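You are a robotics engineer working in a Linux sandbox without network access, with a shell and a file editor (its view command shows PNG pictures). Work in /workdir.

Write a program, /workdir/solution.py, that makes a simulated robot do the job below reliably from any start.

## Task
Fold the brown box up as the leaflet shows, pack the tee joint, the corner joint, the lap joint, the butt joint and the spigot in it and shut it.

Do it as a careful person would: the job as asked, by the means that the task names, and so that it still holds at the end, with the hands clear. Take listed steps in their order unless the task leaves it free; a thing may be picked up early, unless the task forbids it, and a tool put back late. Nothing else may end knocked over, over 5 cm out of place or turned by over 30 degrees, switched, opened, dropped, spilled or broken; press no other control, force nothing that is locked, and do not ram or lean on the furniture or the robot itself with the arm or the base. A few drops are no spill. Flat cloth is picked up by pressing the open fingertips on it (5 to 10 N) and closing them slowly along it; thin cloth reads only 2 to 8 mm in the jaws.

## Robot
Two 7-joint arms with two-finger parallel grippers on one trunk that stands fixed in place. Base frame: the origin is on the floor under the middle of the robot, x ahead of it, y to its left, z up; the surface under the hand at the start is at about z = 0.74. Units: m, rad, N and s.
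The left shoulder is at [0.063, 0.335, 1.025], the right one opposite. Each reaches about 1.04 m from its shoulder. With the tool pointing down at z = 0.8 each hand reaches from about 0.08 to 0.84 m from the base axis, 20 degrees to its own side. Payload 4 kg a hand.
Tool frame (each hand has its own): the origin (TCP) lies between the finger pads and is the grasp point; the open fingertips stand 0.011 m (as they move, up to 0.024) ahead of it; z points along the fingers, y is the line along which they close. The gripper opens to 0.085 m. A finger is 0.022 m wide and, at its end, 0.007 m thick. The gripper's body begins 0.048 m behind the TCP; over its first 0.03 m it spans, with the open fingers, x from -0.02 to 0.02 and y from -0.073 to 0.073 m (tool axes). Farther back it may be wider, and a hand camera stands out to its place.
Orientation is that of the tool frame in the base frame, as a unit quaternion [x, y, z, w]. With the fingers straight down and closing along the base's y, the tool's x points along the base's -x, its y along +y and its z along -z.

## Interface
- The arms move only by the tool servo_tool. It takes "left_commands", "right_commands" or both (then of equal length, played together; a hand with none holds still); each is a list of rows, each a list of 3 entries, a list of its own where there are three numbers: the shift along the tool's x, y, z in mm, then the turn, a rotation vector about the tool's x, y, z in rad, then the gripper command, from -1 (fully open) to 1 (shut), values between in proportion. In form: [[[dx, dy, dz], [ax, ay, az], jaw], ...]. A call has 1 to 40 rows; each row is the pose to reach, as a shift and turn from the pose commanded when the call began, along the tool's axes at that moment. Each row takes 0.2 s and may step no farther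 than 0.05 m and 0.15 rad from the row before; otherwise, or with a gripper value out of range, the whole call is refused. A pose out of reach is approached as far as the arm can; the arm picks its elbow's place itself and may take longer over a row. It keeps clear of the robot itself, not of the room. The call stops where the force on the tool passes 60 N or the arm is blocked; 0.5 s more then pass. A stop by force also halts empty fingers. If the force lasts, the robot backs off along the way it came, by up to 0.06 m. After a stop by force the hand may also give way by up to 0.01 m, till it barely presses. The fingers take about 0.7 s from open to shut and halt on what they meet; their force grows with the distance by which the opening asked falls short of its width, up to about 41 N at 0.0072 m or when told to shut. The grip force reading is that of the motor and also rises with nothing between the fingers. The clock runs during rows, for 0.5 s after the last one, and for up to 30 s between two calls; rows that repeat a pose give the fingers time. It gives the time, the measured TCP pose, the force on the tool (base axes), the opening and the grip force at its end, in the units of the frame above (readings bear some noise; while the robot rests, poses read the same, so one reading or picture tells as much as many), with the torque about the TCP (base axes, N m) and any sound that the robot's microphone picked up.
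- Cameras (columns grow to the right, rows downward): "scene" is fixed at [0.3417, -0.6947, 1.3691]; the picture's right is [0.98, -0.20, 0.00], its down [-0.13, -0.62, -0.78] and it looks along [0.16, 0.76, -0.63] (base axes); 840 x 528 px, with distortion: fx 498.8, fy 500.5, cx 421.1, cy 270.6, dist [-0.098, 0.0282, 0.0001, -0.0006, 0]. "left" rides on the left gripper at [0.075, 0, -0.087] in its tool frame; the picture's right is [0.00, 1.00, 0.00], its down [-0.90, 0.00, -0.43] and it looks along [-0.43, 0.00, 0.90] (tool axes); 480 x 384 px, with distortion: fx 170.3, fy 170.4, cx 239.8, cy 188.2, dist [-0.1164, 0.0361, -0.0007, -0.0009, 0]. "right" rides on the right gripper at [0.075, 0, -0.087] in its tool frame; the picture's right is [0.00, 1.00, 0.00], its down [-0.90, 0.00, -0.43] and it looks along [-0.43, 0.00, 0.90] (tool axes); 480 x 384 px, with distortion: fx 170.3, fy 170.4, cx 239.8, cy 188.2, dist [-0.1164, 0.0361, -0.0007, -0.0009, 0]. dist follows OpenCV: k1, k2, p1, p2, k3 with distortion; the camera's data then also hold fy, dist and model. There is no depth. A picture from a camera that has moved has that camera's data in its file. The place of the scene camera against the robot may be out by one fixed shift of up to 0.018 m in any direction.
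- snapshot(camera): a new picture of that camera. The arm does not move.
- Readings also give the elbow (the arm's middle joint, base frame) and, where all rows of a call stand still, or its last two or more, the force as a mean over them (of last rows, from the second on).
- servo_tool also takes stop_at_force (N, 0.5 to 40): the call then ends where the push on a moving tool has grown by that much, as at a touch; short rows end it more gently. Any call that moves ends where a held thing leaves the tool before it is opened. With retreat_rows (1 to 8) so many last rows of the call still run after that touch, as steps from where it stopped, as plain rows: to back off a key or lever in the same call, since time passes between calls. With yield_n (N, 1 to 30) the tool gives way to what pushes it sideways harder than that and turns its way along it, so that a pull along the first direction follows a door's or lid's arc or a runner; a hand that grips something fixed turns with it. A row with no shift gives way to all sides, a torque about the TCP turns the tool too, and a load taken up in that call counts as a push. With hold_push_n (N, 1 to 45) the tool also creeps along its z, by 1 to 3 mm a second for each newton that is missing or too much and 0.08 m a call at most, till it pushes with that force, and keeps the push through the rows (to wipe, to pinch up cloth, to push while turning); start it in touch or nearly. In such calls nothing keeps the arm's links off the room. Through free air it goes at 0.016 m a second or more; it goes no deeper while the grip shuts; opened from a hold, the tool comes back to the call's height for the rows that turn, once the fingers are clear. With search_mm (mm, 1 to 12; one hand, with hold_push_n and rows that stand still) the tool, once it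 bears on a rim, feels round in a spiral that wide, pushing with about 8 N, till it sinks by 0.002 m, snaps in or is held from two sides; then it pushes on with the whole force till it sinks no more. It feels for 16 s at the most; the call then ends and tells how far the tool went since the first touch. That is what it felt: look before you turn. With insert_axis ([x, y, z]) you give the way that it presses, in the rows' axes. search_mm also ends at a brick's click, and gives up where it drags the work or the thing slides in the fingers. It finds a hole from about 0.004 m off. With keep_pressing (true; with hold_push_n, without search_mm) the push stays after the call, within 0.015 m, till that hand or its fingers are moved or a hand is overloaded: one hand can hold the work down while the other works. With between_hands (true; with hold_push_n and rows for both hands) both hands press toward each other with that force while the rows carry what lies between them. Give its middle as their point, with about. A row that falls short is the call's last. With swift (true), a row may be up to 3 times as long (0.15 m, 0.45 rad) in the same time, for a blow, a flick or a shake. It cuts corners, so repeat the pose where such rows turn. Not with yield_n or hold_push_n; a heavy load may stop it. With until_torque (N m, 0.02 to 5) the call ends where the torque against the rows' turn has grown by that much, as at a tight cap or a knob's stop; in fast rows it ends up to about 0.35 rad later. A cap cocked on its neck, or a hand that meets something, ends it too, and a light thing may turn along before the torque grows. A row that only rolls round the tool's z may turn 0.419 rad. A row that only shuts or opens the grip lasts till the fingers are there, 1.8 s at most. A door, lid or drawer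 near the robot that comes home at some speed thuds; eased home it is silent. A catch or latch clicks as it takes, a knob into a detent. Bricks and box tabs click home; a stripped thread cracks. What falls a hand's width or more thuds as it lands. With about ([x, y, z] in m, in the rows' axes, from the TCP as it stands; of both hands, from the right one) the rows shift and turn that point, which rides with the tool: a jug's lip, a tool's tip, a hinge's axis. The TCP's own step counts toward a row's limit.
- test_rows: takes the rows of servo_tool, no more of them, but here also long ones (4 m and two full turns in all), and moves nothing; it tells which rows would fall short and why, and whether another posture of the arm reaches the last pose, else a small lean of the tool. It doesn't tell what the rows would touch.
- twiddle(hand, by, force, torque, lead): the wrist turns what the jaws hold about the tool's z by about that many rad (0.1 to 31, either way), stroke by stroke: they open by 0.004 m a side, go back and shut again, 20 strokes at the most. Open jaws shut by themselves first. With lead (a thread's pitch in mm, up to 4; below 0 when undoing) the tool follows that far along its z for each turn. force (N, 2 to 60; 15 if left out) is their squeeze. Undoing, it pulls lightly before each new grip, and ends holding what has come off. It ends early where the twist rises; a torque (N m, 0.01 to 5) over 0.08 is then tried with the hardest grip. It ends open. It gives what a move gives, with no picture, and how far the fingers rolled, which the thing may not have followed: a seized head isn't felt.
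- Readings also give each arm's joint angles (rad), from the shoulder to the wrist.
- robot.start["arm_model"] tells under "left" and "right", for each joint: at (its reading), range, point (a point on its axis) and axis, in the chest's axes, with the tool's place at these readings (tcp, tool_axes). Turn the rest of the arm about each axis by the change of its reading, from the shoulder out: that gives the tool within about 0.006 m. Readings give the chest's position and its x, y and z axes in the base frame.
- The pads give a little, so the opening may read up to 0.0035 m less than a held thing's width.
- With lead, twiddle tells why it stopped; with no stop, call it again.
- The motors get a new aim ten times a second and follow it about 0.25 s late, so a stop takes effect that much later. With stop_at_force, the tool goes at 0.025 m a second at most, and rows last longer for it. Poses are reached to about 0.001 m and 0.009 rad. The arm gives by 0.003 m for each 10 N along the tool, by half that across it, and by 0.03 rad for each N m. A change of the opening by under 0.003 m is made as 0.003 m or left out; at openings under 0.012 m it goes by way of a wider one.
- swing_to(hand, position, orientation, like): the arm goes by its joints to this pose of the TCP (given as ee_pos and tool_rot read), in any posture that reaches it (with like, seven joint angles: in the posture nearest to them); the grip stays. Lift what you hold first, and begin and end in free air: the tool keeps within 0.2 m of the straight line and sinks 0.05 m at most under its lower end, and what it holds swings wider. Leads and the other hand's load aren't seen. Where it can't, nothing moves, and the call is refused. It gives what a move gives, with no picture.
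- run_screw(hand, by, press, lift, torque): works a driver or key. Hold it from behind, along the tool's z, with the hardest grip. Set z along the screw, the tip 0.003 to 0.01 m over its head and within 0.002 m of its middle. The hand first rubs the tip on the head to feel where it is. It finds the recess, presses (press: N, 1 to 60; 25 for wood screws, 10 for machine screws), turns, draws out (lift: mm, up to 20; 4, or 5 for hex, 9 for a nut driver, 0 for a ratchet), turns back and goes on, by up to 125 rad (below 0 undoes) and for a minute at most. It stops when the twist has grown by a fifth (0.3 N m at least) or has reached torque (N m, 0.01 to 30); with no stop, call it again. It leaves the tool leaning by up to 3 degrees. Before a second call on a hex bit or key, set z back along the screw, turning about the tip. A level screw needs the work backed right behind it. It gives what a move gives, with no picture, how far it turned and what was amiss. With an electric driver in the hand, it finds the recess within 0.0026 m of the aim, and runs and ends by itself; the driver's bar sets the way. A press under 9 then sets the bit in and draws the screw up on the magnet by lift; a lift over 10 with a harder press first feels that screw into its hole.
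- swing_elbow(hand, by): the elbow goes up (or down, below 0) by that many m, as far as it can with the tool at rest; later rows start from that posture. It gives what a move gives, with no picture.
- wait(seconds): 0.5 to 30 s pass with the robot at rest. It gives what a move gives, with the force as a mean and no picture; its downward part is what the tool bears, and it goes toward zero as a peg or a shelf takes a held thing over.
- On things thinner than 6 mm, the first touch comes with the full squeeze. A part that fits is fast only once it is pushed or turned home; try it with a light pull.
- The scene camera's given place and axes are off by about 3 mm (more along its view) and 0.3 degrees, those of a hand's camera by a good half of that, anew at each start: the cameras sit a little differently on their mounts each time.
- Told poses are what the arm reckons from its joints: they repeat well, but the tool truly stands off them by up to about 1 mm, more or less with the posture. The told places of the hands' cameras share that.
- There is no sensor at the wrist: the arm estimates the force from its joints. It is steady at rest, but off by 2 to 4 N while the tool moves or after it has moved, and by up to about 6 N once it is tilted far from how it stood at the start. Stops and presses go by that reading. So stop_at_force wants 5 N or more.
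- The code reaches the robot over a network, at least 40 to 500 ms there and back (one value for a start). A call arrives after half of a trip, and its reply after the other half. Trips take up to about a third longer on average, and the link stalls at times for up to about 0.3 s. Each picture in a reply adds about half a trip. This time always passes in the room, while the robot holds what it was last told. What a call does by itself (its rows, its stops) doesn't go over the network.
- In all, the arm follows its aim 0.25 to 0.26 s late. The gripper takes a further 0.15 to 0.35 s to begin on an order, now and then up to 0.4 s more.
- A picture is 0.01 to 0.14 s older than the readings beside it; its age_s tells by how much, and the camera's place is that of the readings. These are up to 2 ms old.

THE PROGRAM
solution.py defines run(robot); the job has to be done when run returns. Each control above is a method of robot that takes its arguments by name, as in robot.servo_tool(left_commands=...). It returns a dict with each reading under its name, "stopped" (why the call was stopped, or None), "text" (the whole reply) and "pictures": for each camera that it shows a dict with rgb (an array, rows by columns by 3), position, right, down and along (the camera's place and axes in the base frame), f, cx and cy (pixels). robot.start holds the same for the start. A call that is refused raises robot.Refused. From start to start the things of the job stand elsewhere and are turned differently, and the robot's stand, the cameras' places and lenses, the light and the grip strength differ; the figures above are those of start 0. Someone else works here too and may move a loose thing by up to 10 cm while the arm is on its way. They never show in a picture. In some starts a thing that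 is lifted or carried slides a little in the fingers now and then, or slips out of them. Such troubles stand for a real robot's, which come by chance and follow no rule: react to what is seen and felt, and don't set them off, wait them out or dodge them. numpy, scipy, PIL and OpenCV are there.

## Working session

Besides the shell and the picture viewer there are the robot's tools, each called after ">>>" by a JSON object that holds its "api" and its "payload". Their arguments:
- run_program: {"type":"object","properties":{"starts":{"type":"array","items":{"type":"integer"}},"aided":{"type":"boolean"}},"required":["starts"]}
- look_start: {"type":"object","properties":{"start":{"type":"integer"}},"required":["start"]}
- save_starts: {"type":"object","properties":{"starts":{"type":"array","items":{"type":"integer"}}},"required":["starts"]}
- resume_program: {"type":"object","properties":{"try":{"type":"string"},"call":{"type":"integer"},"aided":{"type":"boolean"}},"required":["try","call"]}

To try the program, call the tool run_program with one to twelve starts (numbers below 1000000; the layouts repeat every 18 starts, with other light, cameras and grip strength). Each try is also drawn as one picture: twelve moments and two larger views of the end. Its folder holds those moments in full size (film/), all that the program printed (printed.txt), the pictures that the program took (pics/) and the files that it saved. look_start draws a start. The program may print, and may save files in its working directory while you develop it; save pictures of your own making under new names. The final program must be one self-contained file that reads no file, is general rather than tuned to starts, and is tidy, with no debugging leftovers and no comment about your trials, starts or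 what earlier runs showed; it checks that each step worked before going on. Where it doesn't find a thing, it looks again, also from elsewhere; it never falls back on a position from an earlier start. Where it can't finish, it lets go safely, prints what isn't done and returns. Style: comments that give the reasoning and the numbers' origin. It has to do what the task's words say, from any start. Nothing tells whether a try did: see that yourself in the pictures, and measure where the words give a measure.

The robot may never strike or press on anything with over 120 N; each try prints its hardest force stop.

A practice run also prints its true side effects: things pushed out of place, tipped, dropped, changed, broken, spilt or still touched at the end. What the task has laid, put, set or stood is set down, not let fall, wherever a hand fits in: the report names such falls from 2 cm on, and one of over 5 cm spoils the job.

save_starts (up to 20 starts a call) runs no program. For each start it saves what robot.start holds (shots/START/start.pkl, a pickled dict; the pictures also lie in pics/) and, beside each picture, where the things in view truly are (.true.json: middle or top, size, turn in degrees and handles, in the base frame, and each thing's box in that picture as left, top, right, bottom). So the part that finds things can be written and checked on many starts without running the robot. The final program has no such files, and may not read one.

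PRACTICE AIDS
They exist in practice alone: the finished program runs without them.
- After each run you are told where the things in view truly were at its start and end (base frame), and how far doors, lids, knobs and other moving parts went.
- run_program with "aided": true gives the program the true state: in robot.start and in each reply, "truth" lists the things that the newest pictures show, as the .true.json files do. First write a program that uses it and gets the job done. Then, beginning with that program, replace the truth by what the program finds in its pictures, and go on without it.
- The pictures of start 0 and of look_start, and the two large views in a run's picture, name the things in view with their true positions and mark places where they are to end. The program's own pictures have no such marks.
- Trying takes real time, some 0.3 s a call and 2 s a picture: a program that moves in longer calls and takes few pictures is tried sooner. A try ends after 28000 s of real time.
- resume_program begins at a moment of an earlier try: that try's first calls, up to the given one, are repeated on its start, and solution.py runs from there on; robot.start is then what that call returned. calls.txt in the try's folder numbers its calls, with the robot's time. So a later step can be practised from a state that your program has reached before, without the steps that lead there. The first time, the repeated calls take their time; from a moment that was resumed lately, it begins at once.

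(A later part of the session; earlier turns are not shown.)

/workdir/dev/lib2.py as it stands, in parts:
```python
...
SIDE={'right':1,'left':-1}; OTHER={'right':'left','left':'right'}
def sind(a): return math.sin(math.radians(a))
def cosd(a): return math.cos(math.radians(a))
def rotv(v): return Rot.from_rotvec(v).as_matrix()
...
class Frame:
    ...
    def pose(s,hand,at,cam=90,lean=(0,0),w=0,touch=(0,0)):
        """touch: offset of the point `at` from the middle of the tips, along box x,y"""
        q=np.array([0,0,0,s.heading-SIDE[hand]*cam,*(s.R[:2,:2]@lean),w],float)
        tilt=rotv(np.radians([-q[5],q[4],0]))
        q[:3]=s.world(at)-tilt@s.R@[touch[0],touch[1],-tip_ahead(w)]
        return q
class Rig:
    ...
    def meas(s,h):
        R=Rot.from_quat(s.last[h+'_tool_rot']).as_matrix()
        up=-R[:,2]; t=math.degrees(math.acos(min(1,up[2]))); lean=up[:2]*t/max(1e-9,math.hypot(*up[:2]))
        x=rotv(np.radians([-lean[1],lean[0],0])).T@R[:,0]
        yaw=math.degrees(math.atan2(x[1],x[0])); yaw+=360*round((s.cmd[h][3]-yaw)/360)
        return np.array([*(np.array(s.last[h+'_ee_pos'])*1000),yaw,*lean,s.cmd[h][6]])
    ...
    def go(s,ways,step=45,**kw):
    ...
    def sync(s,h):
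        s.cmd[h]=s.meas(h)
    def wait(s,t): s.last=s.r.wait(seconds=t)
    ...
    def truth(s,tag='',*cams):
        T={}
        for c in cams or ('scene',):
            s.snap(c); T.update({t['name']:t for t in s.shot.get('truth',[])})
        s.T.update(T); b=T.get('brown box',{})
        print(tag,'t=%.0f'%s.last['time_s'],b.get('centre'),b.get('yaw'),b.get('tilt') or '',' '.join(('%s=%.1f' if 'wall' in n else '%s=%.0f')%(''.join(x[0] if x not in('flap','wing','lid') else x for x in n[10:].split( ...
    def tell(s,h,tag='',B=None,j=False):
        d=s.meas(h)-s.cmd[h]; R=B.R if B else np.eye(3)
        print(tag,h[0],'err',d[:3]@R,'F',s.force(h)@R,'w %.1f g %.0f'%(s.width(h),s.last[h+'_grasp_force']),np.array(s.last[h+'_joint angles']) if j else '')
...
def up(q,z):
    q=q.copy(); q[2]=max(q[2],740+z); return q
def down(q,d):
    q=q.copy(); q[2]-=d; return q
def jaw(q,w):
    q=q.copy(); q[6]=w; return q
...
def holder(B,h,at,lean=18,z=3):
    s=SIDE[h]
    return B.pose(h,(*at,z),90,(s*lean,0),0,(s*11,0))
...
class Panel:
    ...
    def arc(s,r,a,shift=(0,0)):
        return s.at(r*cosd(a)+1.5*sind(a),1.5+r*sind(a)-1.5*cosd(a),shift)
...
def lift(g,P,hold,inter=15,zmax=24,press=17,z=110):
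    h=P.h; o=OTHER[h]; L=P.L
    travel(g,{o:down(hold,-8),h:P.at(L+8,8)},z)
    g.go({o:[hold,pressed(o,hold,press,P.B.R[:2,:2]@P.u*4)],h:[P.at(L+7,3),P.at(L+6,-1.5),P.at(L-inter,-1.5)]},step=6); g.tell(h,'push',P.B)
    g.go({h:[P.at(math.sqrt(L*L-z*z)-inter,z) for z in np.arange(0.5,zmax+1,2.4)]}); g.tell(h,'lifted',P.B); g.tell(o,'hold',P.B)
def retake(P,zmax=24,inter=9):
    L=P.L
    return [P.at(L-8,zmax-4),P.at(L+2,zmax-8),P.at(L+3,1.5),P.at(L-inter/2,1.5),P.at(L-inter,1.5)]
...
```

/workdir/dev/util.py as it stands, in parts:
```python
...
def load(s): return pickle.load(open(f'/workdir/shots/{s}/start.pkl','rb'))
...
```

>>> {"api": "resume_program", "payload": {"try": "041_start0", "call": 134, "aided": true}}

```text
start 0: the program ran to its end; ended at 381 s after 34 calls; force stops 1, the hardest at 66 N; side effects: sample box is still touched; sample box front is still touched; sample box lid is still touched; sample box left dust is still touched; picture: runs/042_start0/film.png
truly, at the start (base frame, m): brown box middle [0.466, 0.001, 0.741], turned -76.0 degrees; tee joint middle [0.466, 0.426, 0.75], turned 27.0 degrees; brown box inside top [0.468, 0.001, 0.743], turned -76.0 degrees; corner joint middle [0.557, 0.215, 0.75], turned -56.0 degrees; lap joint middle [0.472, 0.324, 0.748], turned 4.0 degrees; butt joint middle [0.445, -0.354, 0.747], turned -83.0 degrees; spigot middle [0.453, -0.209, 0.75], turned -157.0 degrees; brown box right side middle [0.497, -0.121, 0.741], turned to 0.0 degrees (shut 90.0, open 0.0); brown box right back ear middle [0.589, -0.097, 0.741], turned to 0.0 degrees (shut 90.0, open 0.0); brown box right front ear middle [0.402, -0.145, 0.741], turned to -0.0 degrees (shut 90.0, open 0.0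); brown box back wall middle [0.559, 0.024, 0.741], turned to -0.0 degrees (shut 90.0, open 0.0); brown box right lid wing middle [0.678, -0.064, 0.741], turned to 0.0 degrees (shut 90.0, open 0.0); brown box front wall middle [0.373, -0.023, 0.741], turned to -0.0 degrees (shut 90.0, open 0.0); brown box wall top middle [0.347, -0.029, 0.741], turned to -0.0 degrees (shut 90.0, open 0.0); brown box lid middle [0.647, 0.046, 0.741], turned to -0.0 degrees (shut 90.0, open 0.0); brown box inner wall middle [0.321, -0.036, 0.741], turned to -0.0 degrees (shut 90.0, open 0.0)
truly, at the end (base frame, m): brown box middle [0.267, 0.042, 0.742], turned -114.0 degrees; tee joint middle [0.466, 0.426, 0.75], turned 27.0 degrees; brown box inside top [0.268, 0.042, 0.743], turned -114.0 degrees; corner joint middle [0.6, 0.33, 0.75], turned -56.0 degrees; lap joint middle [0.472, 0.324, 0.748], turned 4.0 degrees; butt joint middle [0.445, -0.354, 0.747], turned -83.0 degrees; spigot middle [0.56, -0.33, 0.75], turned -157.0 degrees; brown box lid middle [0.351, 0.004, 0.853], turned to 23.9 degrees (shut 90.0, open 0.0); brown box lid flap middle [0.334, 0.011, 0.915], turned to 103.5 degrees (shut 90.0, open 0.0); brown box left lid wing middle [0.376, 0.103, 0.857], turned to 76.9 degrees (shut 90.0, open 0.0); brown box left side middle [0.309, 0.135, 0.766], turned to 88.4 degrees (shut 90.0, open 0.0); brown box left back ear middle [0.36, 0.082, 0.768], turned to 89.1 degrees (shut 90.0, open 0.0); brown box right lid wing middle [0.294, -0.077, 0.856], turned to 90.0 degrees (shut 90.0, open 0.0); brown box left front ear middle [0.235, 0.137, 0.766], turned to 89.9 degrees (shut 90.0, open 0.0); brown box back wall middle [0.341, 0.008, 0.765], turned to 64.5 degrees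 (shut 90.0, open 0.0); brown box wall top middle [0.204, 0.071, 0.789], turned to 75.1 degrees (shut 90.0, open 0.0)
truly, parts that move: brown box right side turns from 90 (shut) to 0 (open) degrees: 0 at the start, 0 to 91.5 on the way, 91.5 at the end; brown box right back ear turns from 90 (shut) to 0 (open) degrees: 0 at the start, 0 to 91.8 on the way, 91.7 at the end; brown box right front ear turns from 90 (shut) to 0 (open) degrees: -0 at the start, -0 to -0 on the way, -0 at the end; brown box back wall turns from 90 (shut) to 0 (open) degrees: -0 at the start, -0.1 to 91.5 on the way, 64.5 at the end; brown box right lid wing turns from 90 (shut) to 0 (open) degrees: 0 at the start, 0 to 156.4 on the way, 90 at the end; brown box front wall turns from 90 (shut) to 0 (open) degrees: -0 at the start, -0 to 90.5 on the way, 89.5 at the end; brown box wall top turns from 90 (shut) to 0 (open) degrees: -0 at the start, -0 to 91 on the way, 75.1 at the end; brown box lid turns from 90 (shut) to 0 (open) degrees: -0 at the start, -10.4 to 42.7 on the way, 23.9 at the end
pinch r err [ 0.   0.4 -0.1] F [-1.7  4.3 -0.6] w 2.7 g 36 [ 0.1  1.3 -0.9  0.9  0.7  1.5  2.4]
pinch l err [-0.1 -0.2  2.7] F [-1.2 -2.4 10. ] w 9.6 g 41 [-0.3  1.  -1.   2.4 -0.9 -0.3 -1. ]
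45 r err [3.6 4.  0.8] F [4.4 9.8 0.8] w 3.3 g 36 [ 0.   0.8 -0.9  1.7  0.9  0.9  1.9]
45 t=328 [0.382, 0.0, 0.744] -91.0 2 rlidwing=90 wt=90.5 iw=90.1 fw=90.5 ls=92 lid=-10 rbe=92 lidflap=104 bw=44.7 lfe=90
92 r err [3.1 4.1 5.1] F [3.3 7.5 9.6] w 2.7 g 36 [ 0.5  0.6 -0.6  2.4  1.8  1.   0.5]
92 t=332 [0.381, 0.0, 0.741] -91.0  rlidwing=89 lfe=90 wt=89.9 iw=90.7 fw=90.0 ls=92 lid=-6 rbe=92 rs=92 lidflap=104
rest t=348 [0.387, 0.001, 0.742] -90.0  lfe=90 wt=89.8 iw=90.7 fw=89.5 ls=92 rlidwing=90 lbe=89 lidflap=104 bw=42.9
40 r err [ 2.  13.2 11.9] F [ 2.9 22.5 20.3] w 0.0 g 31 
40 t=362 [0.381, -0.001, 0.745] -92.0 3 lfe=90 lidflap=104 lid=27 wt=90.0 iw=90.7 fw=90.4 ls=92 llidwing=91 rlidwing=90 lbe=90 bw=90.5
free t=364 [0.364, 0.003, 0.741] -110.0  lidflap=104 lid=32 lfe=90 llidwing=76 wt=88.1 rlidwing=90 ls=92 fw=89.4 iw=91.1 bw=90.5
70 r err [-1.2 14.4 26.8] F [ 7.4 22.4 50.4] w 0.0 g 31 
70 t=366 [0.364, 0.003, 0.741] -110.0  lid=43 lidflap=104 lfe=90 llidwing=63 wt=79.9 rlidwing=90 ls=88 iw=99.1 fw=89.5 bw=91.5
STOP stopped in row 2 (right hand): the force on the tool passed its limit at 66 N (t
92 r err [0. 0. 0.] F [-0.5  3.7 -0.2] w 0.0 g 33 
92 t=368 [0.343, 0.009, 0.742] -110.0  lid=36 lidflap=104 llidwing=76 lfe=90 wt=75.1 ls=88 rlidwing=90 bw=90.7 iw=103.7
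off t=370 [0.267, 0.042, 0.742] -114.0 1 lid=24 lidflap=104 llidwing=77 ls=88 lbe=89 rlidwing=90 lfe=90 bw=64.5 wt=75.1
later t=381 [0.267, 0.042, 0.742] -114.0 1 lid=24 lidflap=104 llidwing=77 ls=88 lbe=89 rlidwing=90 lfe=90 bw=64.5 wt=75.1
```

```bash
cd /workdir/dev; cat > e21.py <<'EOF'
def crease(g,P,hold,top,dwell,inter=14,zmax=22,press=18):
    h=P.h; r=P.L-8
    lift(g,P,hold,inter=inter,zmax=zmax,press=press,z=70)
    if np.linalg.norm((g.meas(h)-g.cmd[h])[:2])<4: print('slipped'); return
    R=retake(P,zmax,8)
    g.go({h:R+[P.arc(r,a) for a in range(7,50,7)]+[P.arc(r,a) for a in range(60,top,13)]+[P.arc(r,top),down(P.arc(r,top),3)]}); g.tell(h,top,P.B)
    g.wait(dwell)
    g.go({h:[P.arc(r+1,a) for a in range(top-20,79,-20)]+[P.arc(r+3,65),P.arc(65,65)]})
    g.truth('rest',h)
    return True
def lid_pt(bw,ld,r,off=0):
    y=71.7+48*cosd(bw)+r*cosd(bw+ld)+off*sind(bw+ld); z=1.5+48*sind(bw)+r*sind(bw+ld)-off*cosd(bw+ld)
    return np.array([y,z])
def run(robot):
    g=Rig(robot); B=Frame(384.3,0,0)
    g.go({k:[up(g.cmd[k],100)] for k in SIDE}); g.sync('left'); g.sync('right')
    for h in SIDE:
        s=SIDE[h]
        if not crease(g,Panel(B,h,(s*97,200),(s,0),41,0),holder(B,OTHER[h],(-s*45,200)),172,10): return
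    h='right'; o='left'
    G=lambda d,w: B.pose(o,(-66-d*sind(42),-68.4,36+d*cosd(42)),90,(-42,0),w=w)
    def W(a,slip,w=0,d=-17,tilt=12):
        M=rotv([math.radians(a),0,0])@rotv([0,-math.radians(tilt),0])
        u=M@[0,sind(slip),cosd(slip)]
        p=np.array([97,*lid_pt(a,0,63.5 if a else 62)])+M@[0,0,25]+d*u
        t=math.degrees(math.acos(u[2])); lean=u[:2]*t/math.hypot(*u[:2])
        x=rotv(np.radians([-lean[1],lean[0],0])).T@M[:,0]
        return jaw(B.pose(h,p,-180-math.degrees(math.atan2(x[1],x[0])),lean,max(w,3)),w)
    def C(a,lean,s,d=0):
        y,z=lid_pt(a,0,134.5,1.5)-s*np.array([sind(lean),cosd(lean)]); return B.pose(h,(0,y-d,z),0,(0,lean),touch=(0,-11))
    def Q(bw,ld,r=112,lean=0): return B.pose(h,(0,*lid_pt(bw,ld,r,1.5)),0,(0,lean),touch=(0,-11))
    g.go({o:[up(g.cmd[o],100),G(70,26),G(0,26)],h:[up(g.cmd[h],100),W(0,20,30,70),W(0,20,30)]})
    g.go({o:[jaw(G(0,10),0)]*5+[jaw(down(G(0,10),3),0)],h:[W(0,20,8)]*3+[W(0,20,1.5)]*3}); g.tell(h,'pinch',B,True); g.tell(o,'pinch',B,True)
    g.go({h:[W(a,20+a/3,1.5) for a in range(3,46,3)]}); g.tell(h,'45',B,True); g.truth('45','scene')
    g.go({h:[W(a,20+a/3,1.5) for a in range(48,94,3)]}); g.tell(h,'92',B,True); g.truth('92','scene',o)
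    g.wait(10)
    g.go({h:[W(a,50,1.5) for a in range(87,50,-4)]+[W(51,50,30)]*3+[W(51,50,30,70)]},step=25); g.truth('rest','scene',o,h)
    g.go({h:[B.pose(h,(150,120,220),-180),B.pose(h,(100,230,200),0),C(42,14,-20,-10),C(42,14,25,-10)]})
    g.go({h:[C(a,np.clip((a-25)*0.7,0,25),30) for a in range(45,66,5)]+[Q(a,0,104,25) for a in range(70,91,5)]+[Q(91,a,104+a/4,25-a/2) for a in range(4,34,4)]}); g.tell(h,'32',B); g.truth('32','scene',h)
    g.go({o:[jaw(G(0,10),20)]*3+[G(80,20)]},step=25); g.truth('free','scene')
    g.go({h:[Q(90,a,114,5) for a in range(36,71,4)]}); g.tell(h,'70',B); g.truth('70','scene',o)
    g.go({h:[Q(90,a,114,5) for a in range(72,93,2)]}); g.tell(h,'92',B); g.truth('92','scene',o)
    g.go({h:[up(g.cmd[h],150)]},step=10); g.truth('off','scene',o,h)
    g.wait(10); g.truth('later','scene',o,h)
EOF
cat lib2.py e21.py > ../solution.py; sed -n '115,122p' ../runs/041_start0/calls.txt
```

```text
115 239.4 s snapshot
116 241.3 s servo_tool
117 241.4 s snapshot
118 262.1 s wait
119 264.1 s servo_tool
120 264.2 s snapshot
121 267.8 s servo_tool
122 269.6 s servo_tool
```

>>> {"api": "resume_program", "payload": {"try": "041_start0", "call": 120, "aided": true}}

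```text
start 0: the program ran to its end; ended at 388 s after 47 calls; force stops 1, the hardest at 66 N; side effects: sample box is still touched; picture: runs/043_start0/film.png
truly, at the start (base frame, m): brown box middle [0.466, 0.001, 0.741], turned -76.0 degrees; tee joint middle [0.466, 0.426, 0.75], turned 27.0 degrees; brown box inside top [0.468, 0.001, 0.743], turned -76.0 degrees; corner joint middle [0.557, 0.215, 0.75], turned -56.0 degrees; lap joint middle [0.472, 0.324, 0.748], turned 4.0 degrees; butt joint middle [0.445, -0.354, 0.747], turned -83.0 degrees; spigot middle [0.453, -0.209, 0.75], turned -157.0 degrees; brown box right side middle [0.497, -0.121, 0.741], turned to 0.0 degrees (shut 90.0, open 0.0); brown box right back ear middle [0.589, -0.097, 0.741], turned to 0.0 degrees (shut 90.0, open 0.0); brown box right front ear middle [0.402, -0.145, 0.741], turned to -0.0 degrees (shut 90.0, open 0.0); brown box back wall middle [0.559, 0.024, 0.741], turned to -0.0 degrees (shut 90.0, open 0.0); brown box right lid wing middle [0.678, -0.064, 0.741], turned to 0.0 degrees (shut 90.0, open 0.0); brown box front wall middle [0.373, -0.023, 0.741], turned to -0.0 degrees (shut 90.0, open 0.0); brown box wall top middle [0.347, -0.029, 0.741], turned to -0.0 degrees (shut 90.0, open 0.0); brown box lid middle [0.647, 0.046, 0.741], turned to -0.0 degrees (shut 90.0, open 0.0); brown box inner wall middle [0.321, -0.036, 0.741], turned to -0.0 degrees (shut 90.0, open 0.0)
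truly, at the end (base frame, m): brown box middle [0.223, -0.005, 0.741], turned -88.0 degrees; tee joint middle [0.466, 0.426, 0.75], turned 27.0 degrees; brown box inside top [0.224, -0.005, 0.743], turned -88.0 degrees; corner joint middle [0.6, 0.33, 0.75], turned -56.0 degrees; lap joint middle [0.472, 0.324, 0.748], turned 4.0 degrees; butt joint middle [0.445, -0.354, 0.747], turned -83.0 degrees; spigot middle [0.56, -0.33, 0.75], turned -157.0 degrees; brown box lid flap middle [0.331, 0.0, 0.9], turned to 103.5 degrees (shut 90.0, open 0.0); brown box left lid wing middle [0.321, 0.093, 0.842], turned to 102.9 degrees (shut 90.0, open 0.0); brown box lid middle [0.342, 0.0, 0.836], turned to 44.8 degrees (shut 90.0, open 0.0); brown box right lid wing middle [0.329, -0.093, 0.842], turned to 101.9 degrees (shut 90.0, open 0.0); brown box left back ear middle [0.288, 0.072, 0.765], turned to 88.6 degrees (shut 90.0, open 0.0); brown box left side middle [0.218, 0.096, 0.766], turned to 91.4 degrees (shut 90.0, open 0.0); brown box back wall middle [0.313, -0.001, 0.756], turned to 37.1 degrees (shut 90.0, open 0.0); brown box right back ear middle [0.293, -0.076, 0.765], turned to 91.5 degrees (shut 90.0, open 0.0); brown box right side middle [0.227, -0.105, 0.766], turned to 91.4 degrees (shut 90.0, open 0.0)
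truly, parts that move: brown box right side turns from 90 (shut) to 0 (open) degrees: 0 at the start, 0 to 91.5 on the way, 91.4 at the end; brown box right back ear turns from 90 (shut) to 0 (open) degrees: 0 at the start, 0 to 91.8 on the way, 91.5 at the end; brown box right front ear turns from 90 (shut) to 0 (open) degrees: -0 at the start, -0 to -0 on the way, -0 at the end; brown box back wall turns from 90 (shut) to 0 (open) degrees: -0 at the start, -0.1 to 90.5 on the way, 37.1 at the end; brown box right lid wing turns from 90 (shut) to 0 (open) degrees: 0 at the start, 0 to 172 on the way, 101.9 at the end; brown box front wall turns from 90 (shut) to 0 (open) degrees: -0 at the start, -0 to 90.5 on the way, 89.4 at the end; brown box wall top turns from 90 (shut) to 0 (open) degrees: -0 at the start, -0 to 91 on the way, 87.8 at the end; brown box lid turns from 90 (shut) to 0 (open) degrees: -0 at the start, -7.4 to 83.2 on the way, 44.8 at the end
 
lifted r err [10.6  0.8  0.8] F [12.3 -0.7  4. ] w 41.7 g 7 
hold l err [-0.9  6.2 17.1] F [-4.7 -2.9 26. ] w 0.0 g 30 
172 r err [ 0.1 -0.3  2.2] F [1.3 0.6 3.9] w 40.5 g 2 
rest t=291 [0.384, 0.0, 0.742] -90.0  lidflap=104 rlidwing=103 lbe=88 rbe=92 ls=92 rs=92
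push l err [-10.    1.    1.9] F [-11.8  -3.9   7. ] w 41.7 g 7 
lifted l err [-9.7  1.1 -0.6] F [-12.   -0.1   2.1] w 41.7 g 7 
hold r err [ 0.4  5.3 16.3] F [ 2.4  0.5 23.9] w 0.0 g 31 
172 l err [0.8 0.6 2.9] F [-0.2 -3.8  5.6] w 39.9 g 1 
rest t=318 [0.384, 0.0, 0.742] -90.0  rlidwing=103 lidflap=104 llidwing=103 rbe=92 lbe=88 ls=92 rs=92
pinch r err [-0.1 -0.2 -0.1] F [-1.1  3.9  0.7] w 2.7 g 36 [ 0.2  1.3 -0.7  0.7  0.6  1.7  2.4]
pinch l err [-0.5  0.7  3.6] F [-1.5 -3.  10.2] w 9.6 g 41 [-0.6  1.1 -1.1  2.5 -0.9 -0.3 -0.8]
45 r err [4.2 3.  0.2] F [ 5.4  8.1 -1. ] w 3.3 g 36 [ 0.2  0.8 -0.7  1.6  0.8  1.1  1.8]
45 t=334 [0.382, -0.001, 0.745] -92.0 2 rlidwing=101 ls=92 wt=90.3 iw=90.3 fw=90.5 lid=-7 rbe=92 lidflap=104 bw=41.6
92 r err [3.3 3.4 4. ] F [2.9 8.4 6.5] w 3.3 g 36 [ 0.7  0.6 -0.4  2.2  1.6  1.   0.5]
92 t=338 [0.38, 0.0, 0.741] -92.0  rlidwing=100 ls=92 wt=89.6 iw=91.0 fw=90.3 lid=-4 rbe=92 rs=92 lidflap=104 lfe=90
rest t=354 [0.383, 0.001, 0.741] -90.0  lfe=90 ls=92 wt=89.5 iw=91.0 fw=90.1 rlidwing=102 lidflap=104 lbe=89 bw=44.3
EXTRA {'right hand out of reach, approached as far as the arm can': 'row 28 (row 28: joint 4 at its end (1 is at the shoulder); short by 0.006 m and 0.017 rad)'}
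32 r err [ 1.3 -0.4  1.3] F [1.1 3.9 0.5] w 0.0 g 31 
32 t=366 [0.384, 0.001, 0.742] -90.0 1 lfe=90 lidflap=104 lid=31 ls=91 wt=89.4 iw=91.2 fw=90.4 llidwing=103 rlidwing=102 lbe=90
free t=368 [0.384, 0.001, 0.742] -90.0 1 lidflap=104 lid=31 llidwing=103 lfe=90 rlidwing=102 ls=91 bw=90.5 wt=87.8 iw=91.4 fw=89.4
70 r err [0.5 1.6 5.1] F [-2.4  3.2  5. ] w 0.0 g 32 
70 t=371 [0.233, -0.004, 0.776] -88.0 29 lidflap=104 lid=81 llidwing=103 ls=91 rlidwing=102 lbe=89 bw=33.4 rbe=92 lfe=90 rs=91 wt=87.8
STOP stopped in row 9 (right hand): the force on the tool passed its limit at 66 N (t
92 r err [0. 0. 0.] F [-1.4  2.7  3. ] w 0.0 g 33 
92 t=374 [0.232, -0.004, 0.775] -88.0 28 lidflap=104 lid=83 llidwing=103 ls=91 rlidwing=102 lbe=89 bw=29.3 rbe=92 rs=91 wt=87.8
off t=376 [0.223, -0.005, 0.741] -88.0  lidflap=104 llidwing=103 lid=45 rlidwing=102 lbe=89 ls=91 bw=37.1 rbe=92 rs=91
later t=387 [0.223, -0.005, 0.741] -88.0  lidflap=104 llidwing=103 lid=45 rlidwing=102 lbe=89 ls=91 bw=37.1 rbe=92 rs=91
```

```bash
cd /workdir; sed -n '144,160p' runs/043_start0/calls.txt | tr '\n' ';'; cd dev; cat > e22.py <<'EOF'
def lid_pt(bw,ld,r,off=0):
    y=71.7+48*cosd(bw)+r*cosd(bw+ld)+off*sind(bw+ld); z=1.5+48*sind(bw)+r*sind(bw+ld)-off*cosd(bw+ld)
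    return np.array([y,z])
def run(robot):
    g=Rig(robot); B=Frame(384.3,0,0)
    h='right'; o='left'
    G=lambda d,w: B.pose(o,(-66-d*sind(42),-68.4,36+d*cosd(42)),90,(-42,0),w=w)
    def Q(bw,ld,r=112,lean=0): return B.pose(h,(0,*lid_pt(bw,ld,r,1.5)),0,(0,lean),touch=(0,-11))
    g.cmd[h]=Q(91,32,112,9); g.cmd[o]=jaw(down(G(0,10),3),0)
    for a in (40,46,52):
        g.go({h:[Q(91,a-3,114,5),Q(91,a,114,5)]}); g.tell(h,a,B); g.tell(o,a,B)
    g.truth('52','scene')
    g.go({o:[jaw(G(0,10),16)]*3+[G(80,16)]},step=25); g.truth('free','scene')
    g.go({h:[Q(90,a,114,5) for a in range(55,71,3)]}); g.tell(h,'70',B); g.truth('70','scene',o)
    g.go({h:[Q(90,a,114,5) for a in range(72,93,2)]}); g.tell(h,'92',B); g.truth('92','scene',o)
    g.go({h:[up(g.cmd[h],150)]},step=10); g.truth('off','scene',o,h)
    g.wait(10); g.truth('later','scene',o,h)
EOF
cat lib2.py e22.py > ../solution.py
```

```text
144 353.8 s servo_tool;145 353.9 s snapshot;146 354.1 s snapshot;147 354.3 s snapshot;148 361.1 s servo_tool;149 365.9 s servo_tool;150 366.0 s snapshot;151 366.2 s snapshot;152 368.4 s servo_tool;153 368.6 s snapshot;154 371.1 s servo_tool;155 371.2 s snapshot;156 371.5 s snapshot;157 373.9 s servo_tool;158 374.1 s snapshot;159 374.3 s snapshot;160 375.9 s servo_tool;
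```

>>> {"api": "resume_program", "payload": {"try": "043_start0", "call": 151, "aided": true}}

```text
start 0: the program ran to its end; ended at 392 s after 20 calls; force stops 0; side effects: sample box lid is still touched; picture: runs/044_start0/film.png
truly, at the start (base frame, m): brown box middle [0.466, 0.001, 0.741], turned -76.0 degrees; tee joint middle [0.466, 0.426, 0.75], turned 27.0 degrees; brown box inside top [0.468, 0.001, 0.743], turned -76.0 degrees; corner joint middle [0.557, 0.215, 0.75], turned -56.0 degrees; lap joint middle [0.472, 0.324, 0.748], turned 4.0 degrees; butt joint middle [0.445, -0.354, 0.747], turned -83.0 degrees; spigot middle [0.453, -0.209, 0.75], turned -157.0 degrees; brown box right side middle [0.497, -0.121, 0.741], turned to 0.0 degrees (shut 90.0, open 0.0); brown box right back ear middle [0.589, -0.097, 0.741], turned to 0.0 degrees (shut 90.0, open 0.0); brown box right front ear middle [0.402, -0.145, 0.741], turned to -0.0 degrees (shut 90.0, open 0.0); brown box back wall middle [0.559, 0.024, 0.741], turned to -0.0 degrees (shut 90.0, open 0.0); brown box right lid wing middle [0.678, -0.064, 0.741], turned to 0.0 degrees (shut 90.0, open 0.0); brown box front wall middle [0.373, -0.023, 0.741], turned to -0.0 degrees (shut 90.0, open 0.0); brown box wall top middle [0.347, -0.029, 0.741], turned to -0.0 degrees (shut 90.0, open 0.0); brown box lid middle [0.647, 0.046, 0.741], turned to -0.0 degrees (shut 90.0, open 0.0); brown box inner wall middle [0.321, -0.036, 0.741], turned to -0.0 degrees (shut 90.0, open 0.0)
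truly, at the end (base frame, m): brown box middle [0.384, 0.0, 0.741], turned -91.0 degrees; tee joint middle [0.466, 0.426, 0.75], turned 27.0 degrees; brown box inside top [0.386, 0.0, 0.743], turned -91.0 degrees; corner joint middle [0.6, 0.33, 0.75], turned -56.0 degrees; lap joint middle [0.472, 0.324, 0.748], turned 4.0 degrees; butt joint middle [0.445, -0.354, 0.747], turned -83.0 degrees; spigot middle [0.56, -0.33, 0.75], turned -157.0 degrees; brown box lid flap middle [0.348, 0.001, 0.849], turned to 103.3 degrees (shut 90.0, open 0.0); brown box lid middle [0.409, 0.0, 0.828], turned to 62.1 degrees (shut 90.0, open 0.0); brown box left lid wing middle [0.397, 0.093, 0.816], turned to 102.9 degrees (shut 90.0, open 0.0); brown box left front ear middle [0.317, 0.073, 0.765], turned to 89.6 degrees (shut 90.0, open 0.0); brown box wall top middle [0.316, 0.001, 0.79], turned to 87.7 degrees (shut 90.0, open 0.0); brown box left side middle [0.385, 0.101, 0.766], turned to 91.4 degrees (shut 90.0, open 0.0); brown box right lid wing middle [0.395, -0.093, 0.816], turned to 101.9 degrees (shut 90.0, open 0.0); brown box inner wall middle [0.32, 0.001, 0.766], turned to 91.5 degrees (shut 90.0, open 0.0); brown box front wall middle [0.313, 0.001, 0.766], turned to 89.4 degrees (shut 90.0, open 0.0)
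truly, parts that move: brown box right side turns from 90 (shut) to 0 (open) degrees: 0 at the start, 0 to 91.5 on the way, 91.4 at the end; brown box right back ear turns from 90 (shut) to 0 (open) degrees: 0 at the start, 0 to 91.7 on the way, 91.7 at the end; brown box right front ear turns from 90 (shut) to 0 (open) degrees: -0 at the start, -0 to -0 on the way, -0 at the end; brown box back wall turns from 90 (shut) to 0 (open) degrees: -0 at the start, -0.1 to 90.6 on the way, 90.5 at the end; brown box right lid wing turns from 90 (shut) to 0 (open) degrees: 0 at the start, 0 to 172 on the way, 101.9 at the end; brown box front wall turns from 90 (shut) to 0 (open) degrees: -0 at the start, -0 to 90.5 on the way, 89.4 at the end; brown box wall top turns from 90 (shut) to 0 (open) degrees: -0 at the start, -0 to 91 on the way, 87.7 at the end; brown box lid turns from 90 (shut) to 0 (open) degrees: -0 at the start, -7.4 to 91.6 on the way, 62.1 at the end
40 r err [1.5 0.9 1.5] F [-0.6  3.1  0.2] w 0.0 g 31 
40 l err [ 0.1 -0.2  3.2] F [-1.2 -2.3  9.3] w 9.6 g 41 
46 r err [ 1.2 -0.   1.7] F [-0.6  2.7  0.5] w 0.0 g 31 
46 l err [ 0.1 -0.2  3.2] F [-0.9 -1.6  9. ] w 9.6 g 41 
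52 r err [0.9 0.1 1.9] F [-1.4  2.3  0.7] w 0.0 g 31 
52 l err [ 0.1 -0.1  3.2] F [ 0.3 -1.8  8.9] w 9.6 g 41 
52 t=369 [0.384, 0.001, 0.742] -90.0  lidflap=104 lid=51 llidwing=104 wt=89.3 iw=91.3 fw=90.0 rlidwing=102 lbe=90 bw=90.6 rs=91
free t=372 [0.384, 0.0, 0.742] -91.0  lidflap=104 lid=51 llidwing=103 rlidwing=102 wt=87.7 ls=91 iw=91.4 fw=89.4 bw=90.5 rs=91
70 r err [ 1.1 -0.3  1.4] F [-1.1  1.6  2.2] w 0.0 g 31 
70 t=374 [0.384, 0.0, 0.741] -91.0  lidflap=104 lid=68 wt=87.7 llidwing=103 iw=91.4 fw=89.4 rlidwing=102 ls=91 bw=90.5 rs=91 rbe=92 lfe=90
92 r err [ 0.6 -0.2  1.7] F [-1.1  2.8  1.3] w 0.0 g 31 
92 t=377 [0.384, 0.0, 0.741] -91.0  lid=92 wt=87.7 lidflap=103 iw=91.4 fw=89.4 lfe=90 rlidwing=102 llidwing=103 bw=90.5 rs=91
off t=380 [0.384, 0.0, 0.741] -91.0  lidflap=103 lid=62 llidwing=103 lfe=90 wt=87.7 ls=91 rlidwing=102 iw=91.4 fw=89.4 rs=91
later t=391 [0.384, 0.0, 0.741] -91.0  lidflap=103 lid=62 llidwing=103 lfe=90 wt=87.7 ls=91 rlidwing=102 iw=91.5 fw=89.4
```

```bash
cd /workdir; ls pics | head -30; ls dev/*.png 2>/dev/null | head; ls /tmp/*.png 2>/dev/null | head -40; python3 - <<'EOF'
import cv2, numpy as np
im=cv2.imread('/workdir/shots/0/pics/000_scene.png')
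src=np.float32([[604,94],[726,188],[620,320],[515,205]])
M=cv2.getPerspectiveTransform(src,np.float32([[0,0],[1000,0],[1000,800],[0,800]]))
cv2.imwrite('/tmp/leaf.png',cv2.warpPerspective(im,M,(1000,800),flags=cv2.INTER_CUBIC))
EOF
```

```text
m.png
/tmp/a.png
/tmp/all.png
/tmp/b.png
/tmp/m0.png
/tmp/m1.png
/tmp/m2.png
```

```bash
cd /workdir; for r in runs/00*; do echo $r $(ls $r/pics | grep -c png); done; cat dev/e1.py | head -40; ls runs/001*/pics runs/002*/pics | head -40
```

```text
runs/002_start5 6
runs/003_start5 21
runs/004_start5 7
runs/005_start5 14
runs/006_start5 3
runs/007_start5 5
runs/008_start5 14
runs/009_start6 14
def run(robot):
    t0=time.time()
    g=Rig(robot)
    o=np.array([494.,-84,740]); yaw=-95.4; B=rz(yaw)
    def P(x,y,z,R,w=0,off=(0,0)): return (o+B@np.array([x,y,z])-R@np.array([off[0],off[1],tip_ahead(w)]),R,w)
    RL=tool(140,90,25)
    g.go(left=[P(-40,0,100,RL)],right=[P(175,0,100,tool(180+yaw+90),85)])
    g.go(left=[P(-40,0,10,RL)])
    g.go(left=[P(-40,0,-6,RL)],step=3)
    lean,w=4,60
    RR=tool(180+yaw+90,yaw,lean); off=(0,-w/2)
    def A(r,a,d=0):
        a=math.radians(a); return P(101.6+r*math.cos(a)+d*math.sin(a),0,1.5+r*math.sin(a)-d*math.cos(a),RR,w,off)
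    g.go(right=[P(160,0,20,RR,w,off),P(156,0,6,RR,w,off)])
    g.go(right=[P(154,0,-1,RR,w,off),P(140.6,0,-1,RR,w,off)],step=3); g.tell('right')
    for a0,a1 in ((0,10),(10,20),(20,30),(30,40),(40,50),(50,65)):
        g.go(right=[A(39,a,1.5) for a in np.linspace(a0,a1,3)]); g.tell('right',a1)
    g.snap('right'); g.truth(a1)
    g.go(right=[A(55,60),A(60,10)])
    g.snap('right'); g.truth('rel')
    if g.T['brown box right side']['now']<10: return
    for a1 in (90,110,130,150):
        g.go(right=[A(55,15),A(42,20,1.5)]+[A(42,a,1.5) for a in range(30,a1+1,10)],step=10); g.tell('right',a1)
        g.snap('right'); g.truth(a1)
        g.go(right=[A(42,a,1.5) for a in range(a1,19,-10)])
        g.snap('right'); g.truth('rel')
    g.last=robot.wait(seconds=5)
    g.snap('right'); g.truth('rel')
    print(time.time()-t0)
runs/002_start5/pics:
000_left.json
000_left.png
000_right.json
000_right.png
000_scene.json
000_scene.png
003_left.json
003_left.png
004_right.json
004_right.png
029_scene.json
029_scene.pngls: cannot access 'runs/001*/pics': No such file or directory
```

View /tmp/leaf.png

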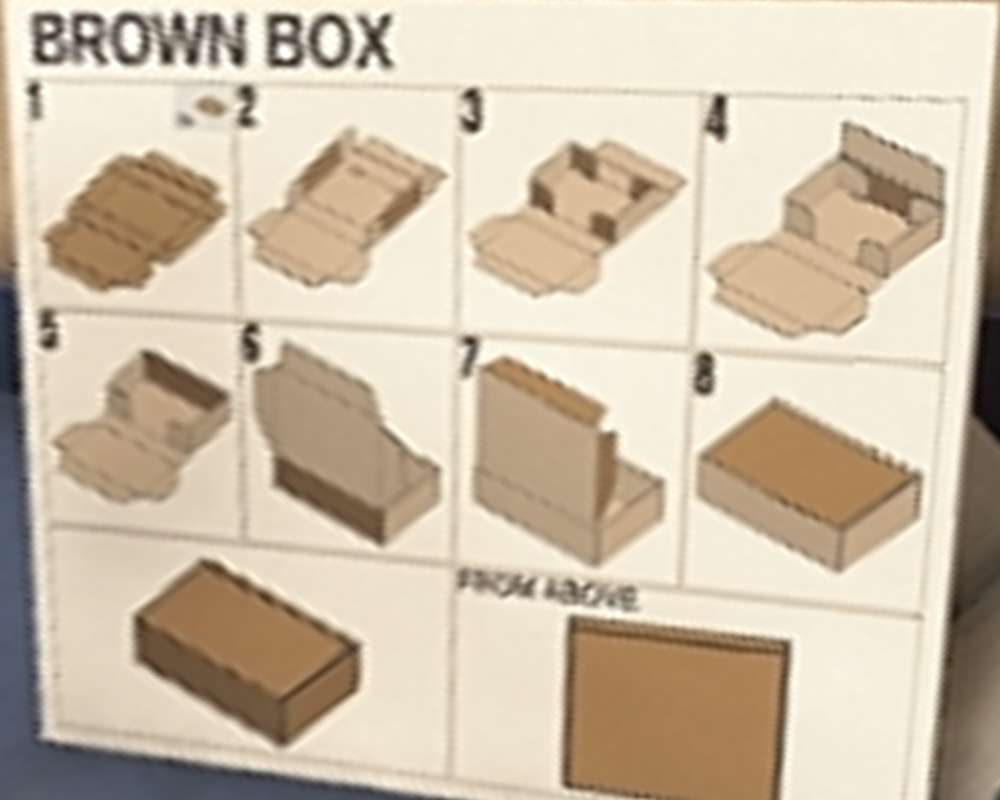

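```bash
cd /workdir; sed -n '150,172p' runs/040_start0/calls.txt | tr '\n' ';'; cd dev; cat > e23.py <<'EOF'
def lid_pt(bw,ld,r,off=0):
    y=71.7+48*cosd(bw)+r*cosd(bw+ld)+off*sind(bw+ld); z=1.5+48*sind(bw)+r*sind(bw+ld)-off*cosd(bw+ld)
    return np.array([y,z])
def run(robot):
    g=Rig(robot); B=Frame(380.5,0,-1)
    h='right'; o='left'
    def Q(bw,ld,r=112,lean=0): return B.pose(h,(3,*lid_pt(bw,ld,r,1.5)),0,(lean,lean),touch=(0,-11))
    S=lambda y,z: B.pose(o,(-35,y,z),-180,(-12,-20),touch=(0,11))
    g.go({o:[B.pose(o,(-200,-60,130),90),B.pose(o,(-200,-60,130),-180)]}); g.sync(o); g.tell(o,'turned',B,True)
    g.go({h:[Q(90,67,110,14)]}); g.tell(h,'lean',B,True)
    g.go({o:[S(-110,80),S(-90,56),S(-72,55)]}); g.tell(o,'near',B,True); g.truth('near','scene',o)
    g.go({o:[S(-60,56)]},step=4); g.tell(o,'horn',B); g.truth('horn','scene',o)
    g.go({h:[Q(90,a,110,14) for a in range(68,83,1)]}); g.tell(h,'82',B); g.tell(o,'82',B); g.truth('82','scene',o)
    g.go({o:[S(-90,60)]},step=10)
    g.go({h:[Q(90,a,110,14) for a in range(83,94,1)]}); g.tell(h,'93',B); g.truth('93','scene',o)
    g.go({h:[up(g.cmd[h],220)]},step=10); g.truth('off','scene',o,h)
    g.wait(10); g.truth('later','scene',o,h)
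EOF
cat lib2.py e23.py > ../solution.py
```

```text
150 337.6 s wait;151 339.6 s servo_tool;152 339.7 s snapshot;153 339.9 s snapshot;154 344.2 s servo_tool;155 344.3 s snapshot;156 344.5 s snapshot;157 347.2 s servo_tool;158 347.5 s snapshot;159 350.3 s servo_tool;160 350.5 s snapshot;161 350.7 s snapshot;162 353.6 s servo_tool;163 353.7 s snapshot;164 353.9 s snapshot;165 356.4 s servo_tool;166 356.6 s snapshot;167 356.8 s snapshot;168 356.9 s snapshot;169 367.6 s wait;170 367.8 s snapshot;171 368.0 s snapshot;172 368.2 s snapshot;
```

>>> {"api": "resume_program", "payload": {"try": "040_start0", "call": 161, "aided": true}}

```text
start 0: the program ran to its end; ended at 391 s after 23 calls; force stops 0; side effects: none; picture: runs/045_start0/film.png
truly, at the start (base frame, m): brown box middle [0.466, 0.001, 0.741], turned -76.0 degrees; tee joint middle [0.466, 0.426, 0.75], turned 27.0 degrees; brown box inside top [0.468, 0.001, 0.743], turned -76.0 degrees; corner joint middle [0.557, 0.215, 0.75], turned -56.0 degrees; lap joint middle [0.472, 0.324, 0.748], turned 4.0 degrees; butt joint middle [0.445, -0.354, 0.747], turned -83.0 degrees; spigot middle [0.453, -0.209, 0.75], turned -157.0 degrees; brown box right side middle [0.497, -0.121, 0.741], turned to 0.0 degrees (shut 90.0, open 0.0); brown box right back ear middle [0.589, -0.097, 0.741], turned to 0.0 degrees (shut 90.0, open 0.0); brown box right front ear middle [0.402, -0.145, 0.741], turned to -0.0 degrees (shut 90.0, open 0.0); brown box back wall middle [0.559, 0.024, 0.741], turned to -0.0 degrees (shut 90.0, open 0.0); brown box right lid wing middle [0.678, -0.064, 0.741], turned to 0.0 degrees (shut 90.0, open 0.0); brown box front wall middle [0.373, -0.023, 0.741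], turned to -0.0 degrees (shut 90.0, open 0.0); brown box wall top middle [0.347, -0.029, 0.741], turned to -0.0 degrees (shut 90.0, open 0.0); brown box lid middle [0.647, 0.046, 0.741], turned to -0.0 degrees (shut 90.0, open 0.0); brown box inner wall middle [0.321, -0.036, 0.741], turned to -0.0 degrees (shut 90.0, open 0.0)
truly, at the end (base frame, m): brown box middle [0.381, 0.0, 0.741], turned -91.0 degrees; tee joint middle [0.466, 0.426, 0.75], turned 27.0 degrees; brown box inside top [0.383, -0.001, 0.743], turned -91.0 degrees; corner joint middle [0.6, 0.33, 0.75], turned -56.0 degrees; lap joint middle [0.472, 0.324, 0.748], turned 4.0 degrees; butt joint middle [0.445, -0.354, 0.747], turned -83.0 degrees; spigot middle [0.56, -0.33, 0.75], turned -157.0 degrees; brown box wall top middle [0.313, 0.001, 0.79], turned to 87.9 degrees (shut 90.0, open 0.0); brown box front wall middle [0.309, 0.001, 0.766], turned to 89.4 degrees (shut 90.0, open 0.0); brown box inner wall middle [0.316, 0.001, 0.766], turned to 91.3 degrees (shut 90.0, open 0.0); brown box lid flap middle [0.436, -0.002, 0.903], turned to 93.8 degrees (shut 90.0, open 0.0); brown box left side middle [0.383, 0.1, 0.766], turned to 91.5 degrees (shut 90.0, open 0.0); brown box lid middle [0.469, -0.003, 0.844], turned to 52.1 degrees (shut 90.0, open 0.0); brown box right lid wing middle [0.448, -0.098, 0.843], turned to 92.8 degrees (shut 90.0, open 0.0); brown box right side middle [0.379, -0.101, 0.766], turned to 91.5 degrees (shut 90.0, open 0.0); brown box left back ear middle [0.452, 0.072, 0.765], turned to 89.0 degrees (shut 90.0, open 0.0)
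truly, parts that move: brown box right side turns from 90 (shut) to 0 (open) degrees: 0 at the start, 0 to 91.5 on the way, 91.5 at the end; brown box right back ear turns from 90 (shut) to 0 (open) degrees: 0 at the start, 0 to 91.7 on the way, 91.6 at the end; brown box right front ear turns from 90 (shut) to 0 (open) degrees: -0 at the start, -0 to -0 on the way, -0 at the end; brown box back wall turns from 90 (shut) to 0 (open) degrees: -0 at the start, -0.1 to 90.5 on the way, 89.5 at the end; brown box right lid wing turns from 90 (shut) to 0 (open) degrees: 0 at the start, 0 to 92.9 on the way, 92.8 at the end; brown box front wall turns from 90 (shut) to 0 (open) degrees: -0 at the start, -0 to 90.5 on the way, 89.4 at the end; brown box wall top turns from 90 (shut) to 0 (open) degrees: -0 at the start, -0 to 91.1 on the way, 87.9 at the end; brown box lid turns from 90 (shut) to 0 (open) degrees: -0 at the start, -0.9 to 93.4 on the way, 52.1 at the end
turned l err [0. 0. 0.] F [-0.7 -0.  -0.2] w 0.0 g 33 [-0.4  0.4 -1.1  2.2  0.5  0.8  2.2]
lean r err [ 0.2 -0.6 -0.2] F [-0.   2.2  2.1] w 0.0 g 33 [ 0.3  0.6 -0.4  1.8 -0.2  0.8 -0.5]
near l err [-0.5  0.6 -0.4] F [-0.6 -1.2  0.7] w 0.0 g 33 [ 0.7  0.5 -0.4  2.4  1.8  0.4  0.3]
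near t=364 [0.381, -0.001, 0.742] -91.0  lid=67 wt=87.9 lidflap=87 lfe=90 fw=89.4 iw=91.2 rlidwing=93 llidwing=94 ls=92 bw=90.5 rs=92 rbe=92
horn l err [-0.1 -1.1 -0.8] F [-1.  -5.3  0.7] w 0.0 g 31 
horn t=366 [0.381, -0.001, 0.741] -91.0  lid=66 lidflap=95 wt=87.9 fw=89.4 iw=91.2 llidwing=94 rlidwing=93 ls=92 bw=90.5 rs=92 rbe=92
82 r err [0.3 0.6 1.4] F [-2.2  2.3  3.5] w 0.0 g 33 
82 l err [-0.1 -0.2 -0.7] F [-1.1 -3.6  0.4] w 0.0 g 31 
82 t=370 [0.381, -0.001, 0.741] -91.0  lid=82 wt=87.9 lidflap=102 fw=89.4 iw=91.3 rlidwing=93 llidwing=94 ls=92 bw=90.0 rs=92 rbe=92
93 r err [0.2 1.  5.7] F [ 1.1  0.1 14.9] w 0.0 g 30 
93 t=374 [0.381, 0.0, 0.741] -91.0  lid=93 wt=87.9 lidflap=93 iw=91.3 fw=89.4 rlidwing=93 bw=89.5 rs=92 llidwing=94 ls=92 rbe=92
off t=379 [0.381, 0.0, 0.741] -91.0  wt=87.9 fw=89.4 iw=91.3 lidflap=94 ls=92 lid=52 rlidwing=93 llidwing=94 rs=92 lbe=89
later t=390 [0.381, 0.0, 0.741] -91.0  wt=87.9 fw=89.4 iw=91.3 lidflap=94 ls=92 lid=52 rlidwing=93 rs=92 lbe=89
```

```bash
cd /workdir; cat dev/util.py; ls runs/034_start0/pics | tr '\n' ' '; python3 -c "
import json
for t in json.load(open('shots/0/pics/000_right.true.json')): print(t)
" | cut -c1-420 | head -30
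```

```text
import numpy as np, cv2, json, pickle
from PIL import Image
def load(s): return pickle.load(open(f'/workdir/shots/{s}/start.pkl','rb'))
def truth(s,c='scene'): return json.load(open(f'/workdir/shots/{s}/pics/000_{c}.true.json'))['things']
def loadpic(path):
    p=json.load(open(path.replace('.png','.json'))); p['rgb']=np.array(Image.open(path).convert('RGB')); return p
def project(p,X):
    X=np.asarray(X,float); d=X-np.array(p['position'])
    z=d@np.array(p['along']); x=d@np.array(p['right'])/z; y=d@np.array(p['down'])/z
    k1,k2,p1,p2,k3=p.get('dist',[0]*5); r2=x*x+y*y
    k=1+k1*r2+k2*r2*r2+k3*r2**3
    xd=x*k+2*p1*x*y+p2*(r2+2*x*x); yd=y*k+p1*(r2+2*y*y)+2*p2*x*y
    return np.stack([p['f']*xd+p['cx'],p.get('fy',p['f'])*yd+p['cy']],-1),z
def ortho(p,o,ex,ey,xr,yr,res):
    xs=np.arange(xr[0],xr[1],res); ys=np.arange(yr[1],yr[0],-res)
    X=np.array(o)+xs[None,:,None]*np.array(ex)+ys[:,None,None]*np.array(ey)
    uv,z=project(p,X); uv[z<0.01]=-10
    return cv2.remap(p['rgb'],uv[...,0].astype('f4'),uv[...,1].astype('f4'),cv2.INTER_CUBIC)
133_left.json 133_left.png 141_right.json 141_right.png 147_right.json 147_right.png 149_right.json 149_right.png 153_right.json 153_right.png 158_right.json 158_right.png 161_right.json 161_right.png 164_right.json 164_right.png 170_left.json 170_left.png 172_left.json 172_left.png 176_left.json 176_left.png 178_left.json 178_left.png 179_right.json 179_right.png time_s
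things
```

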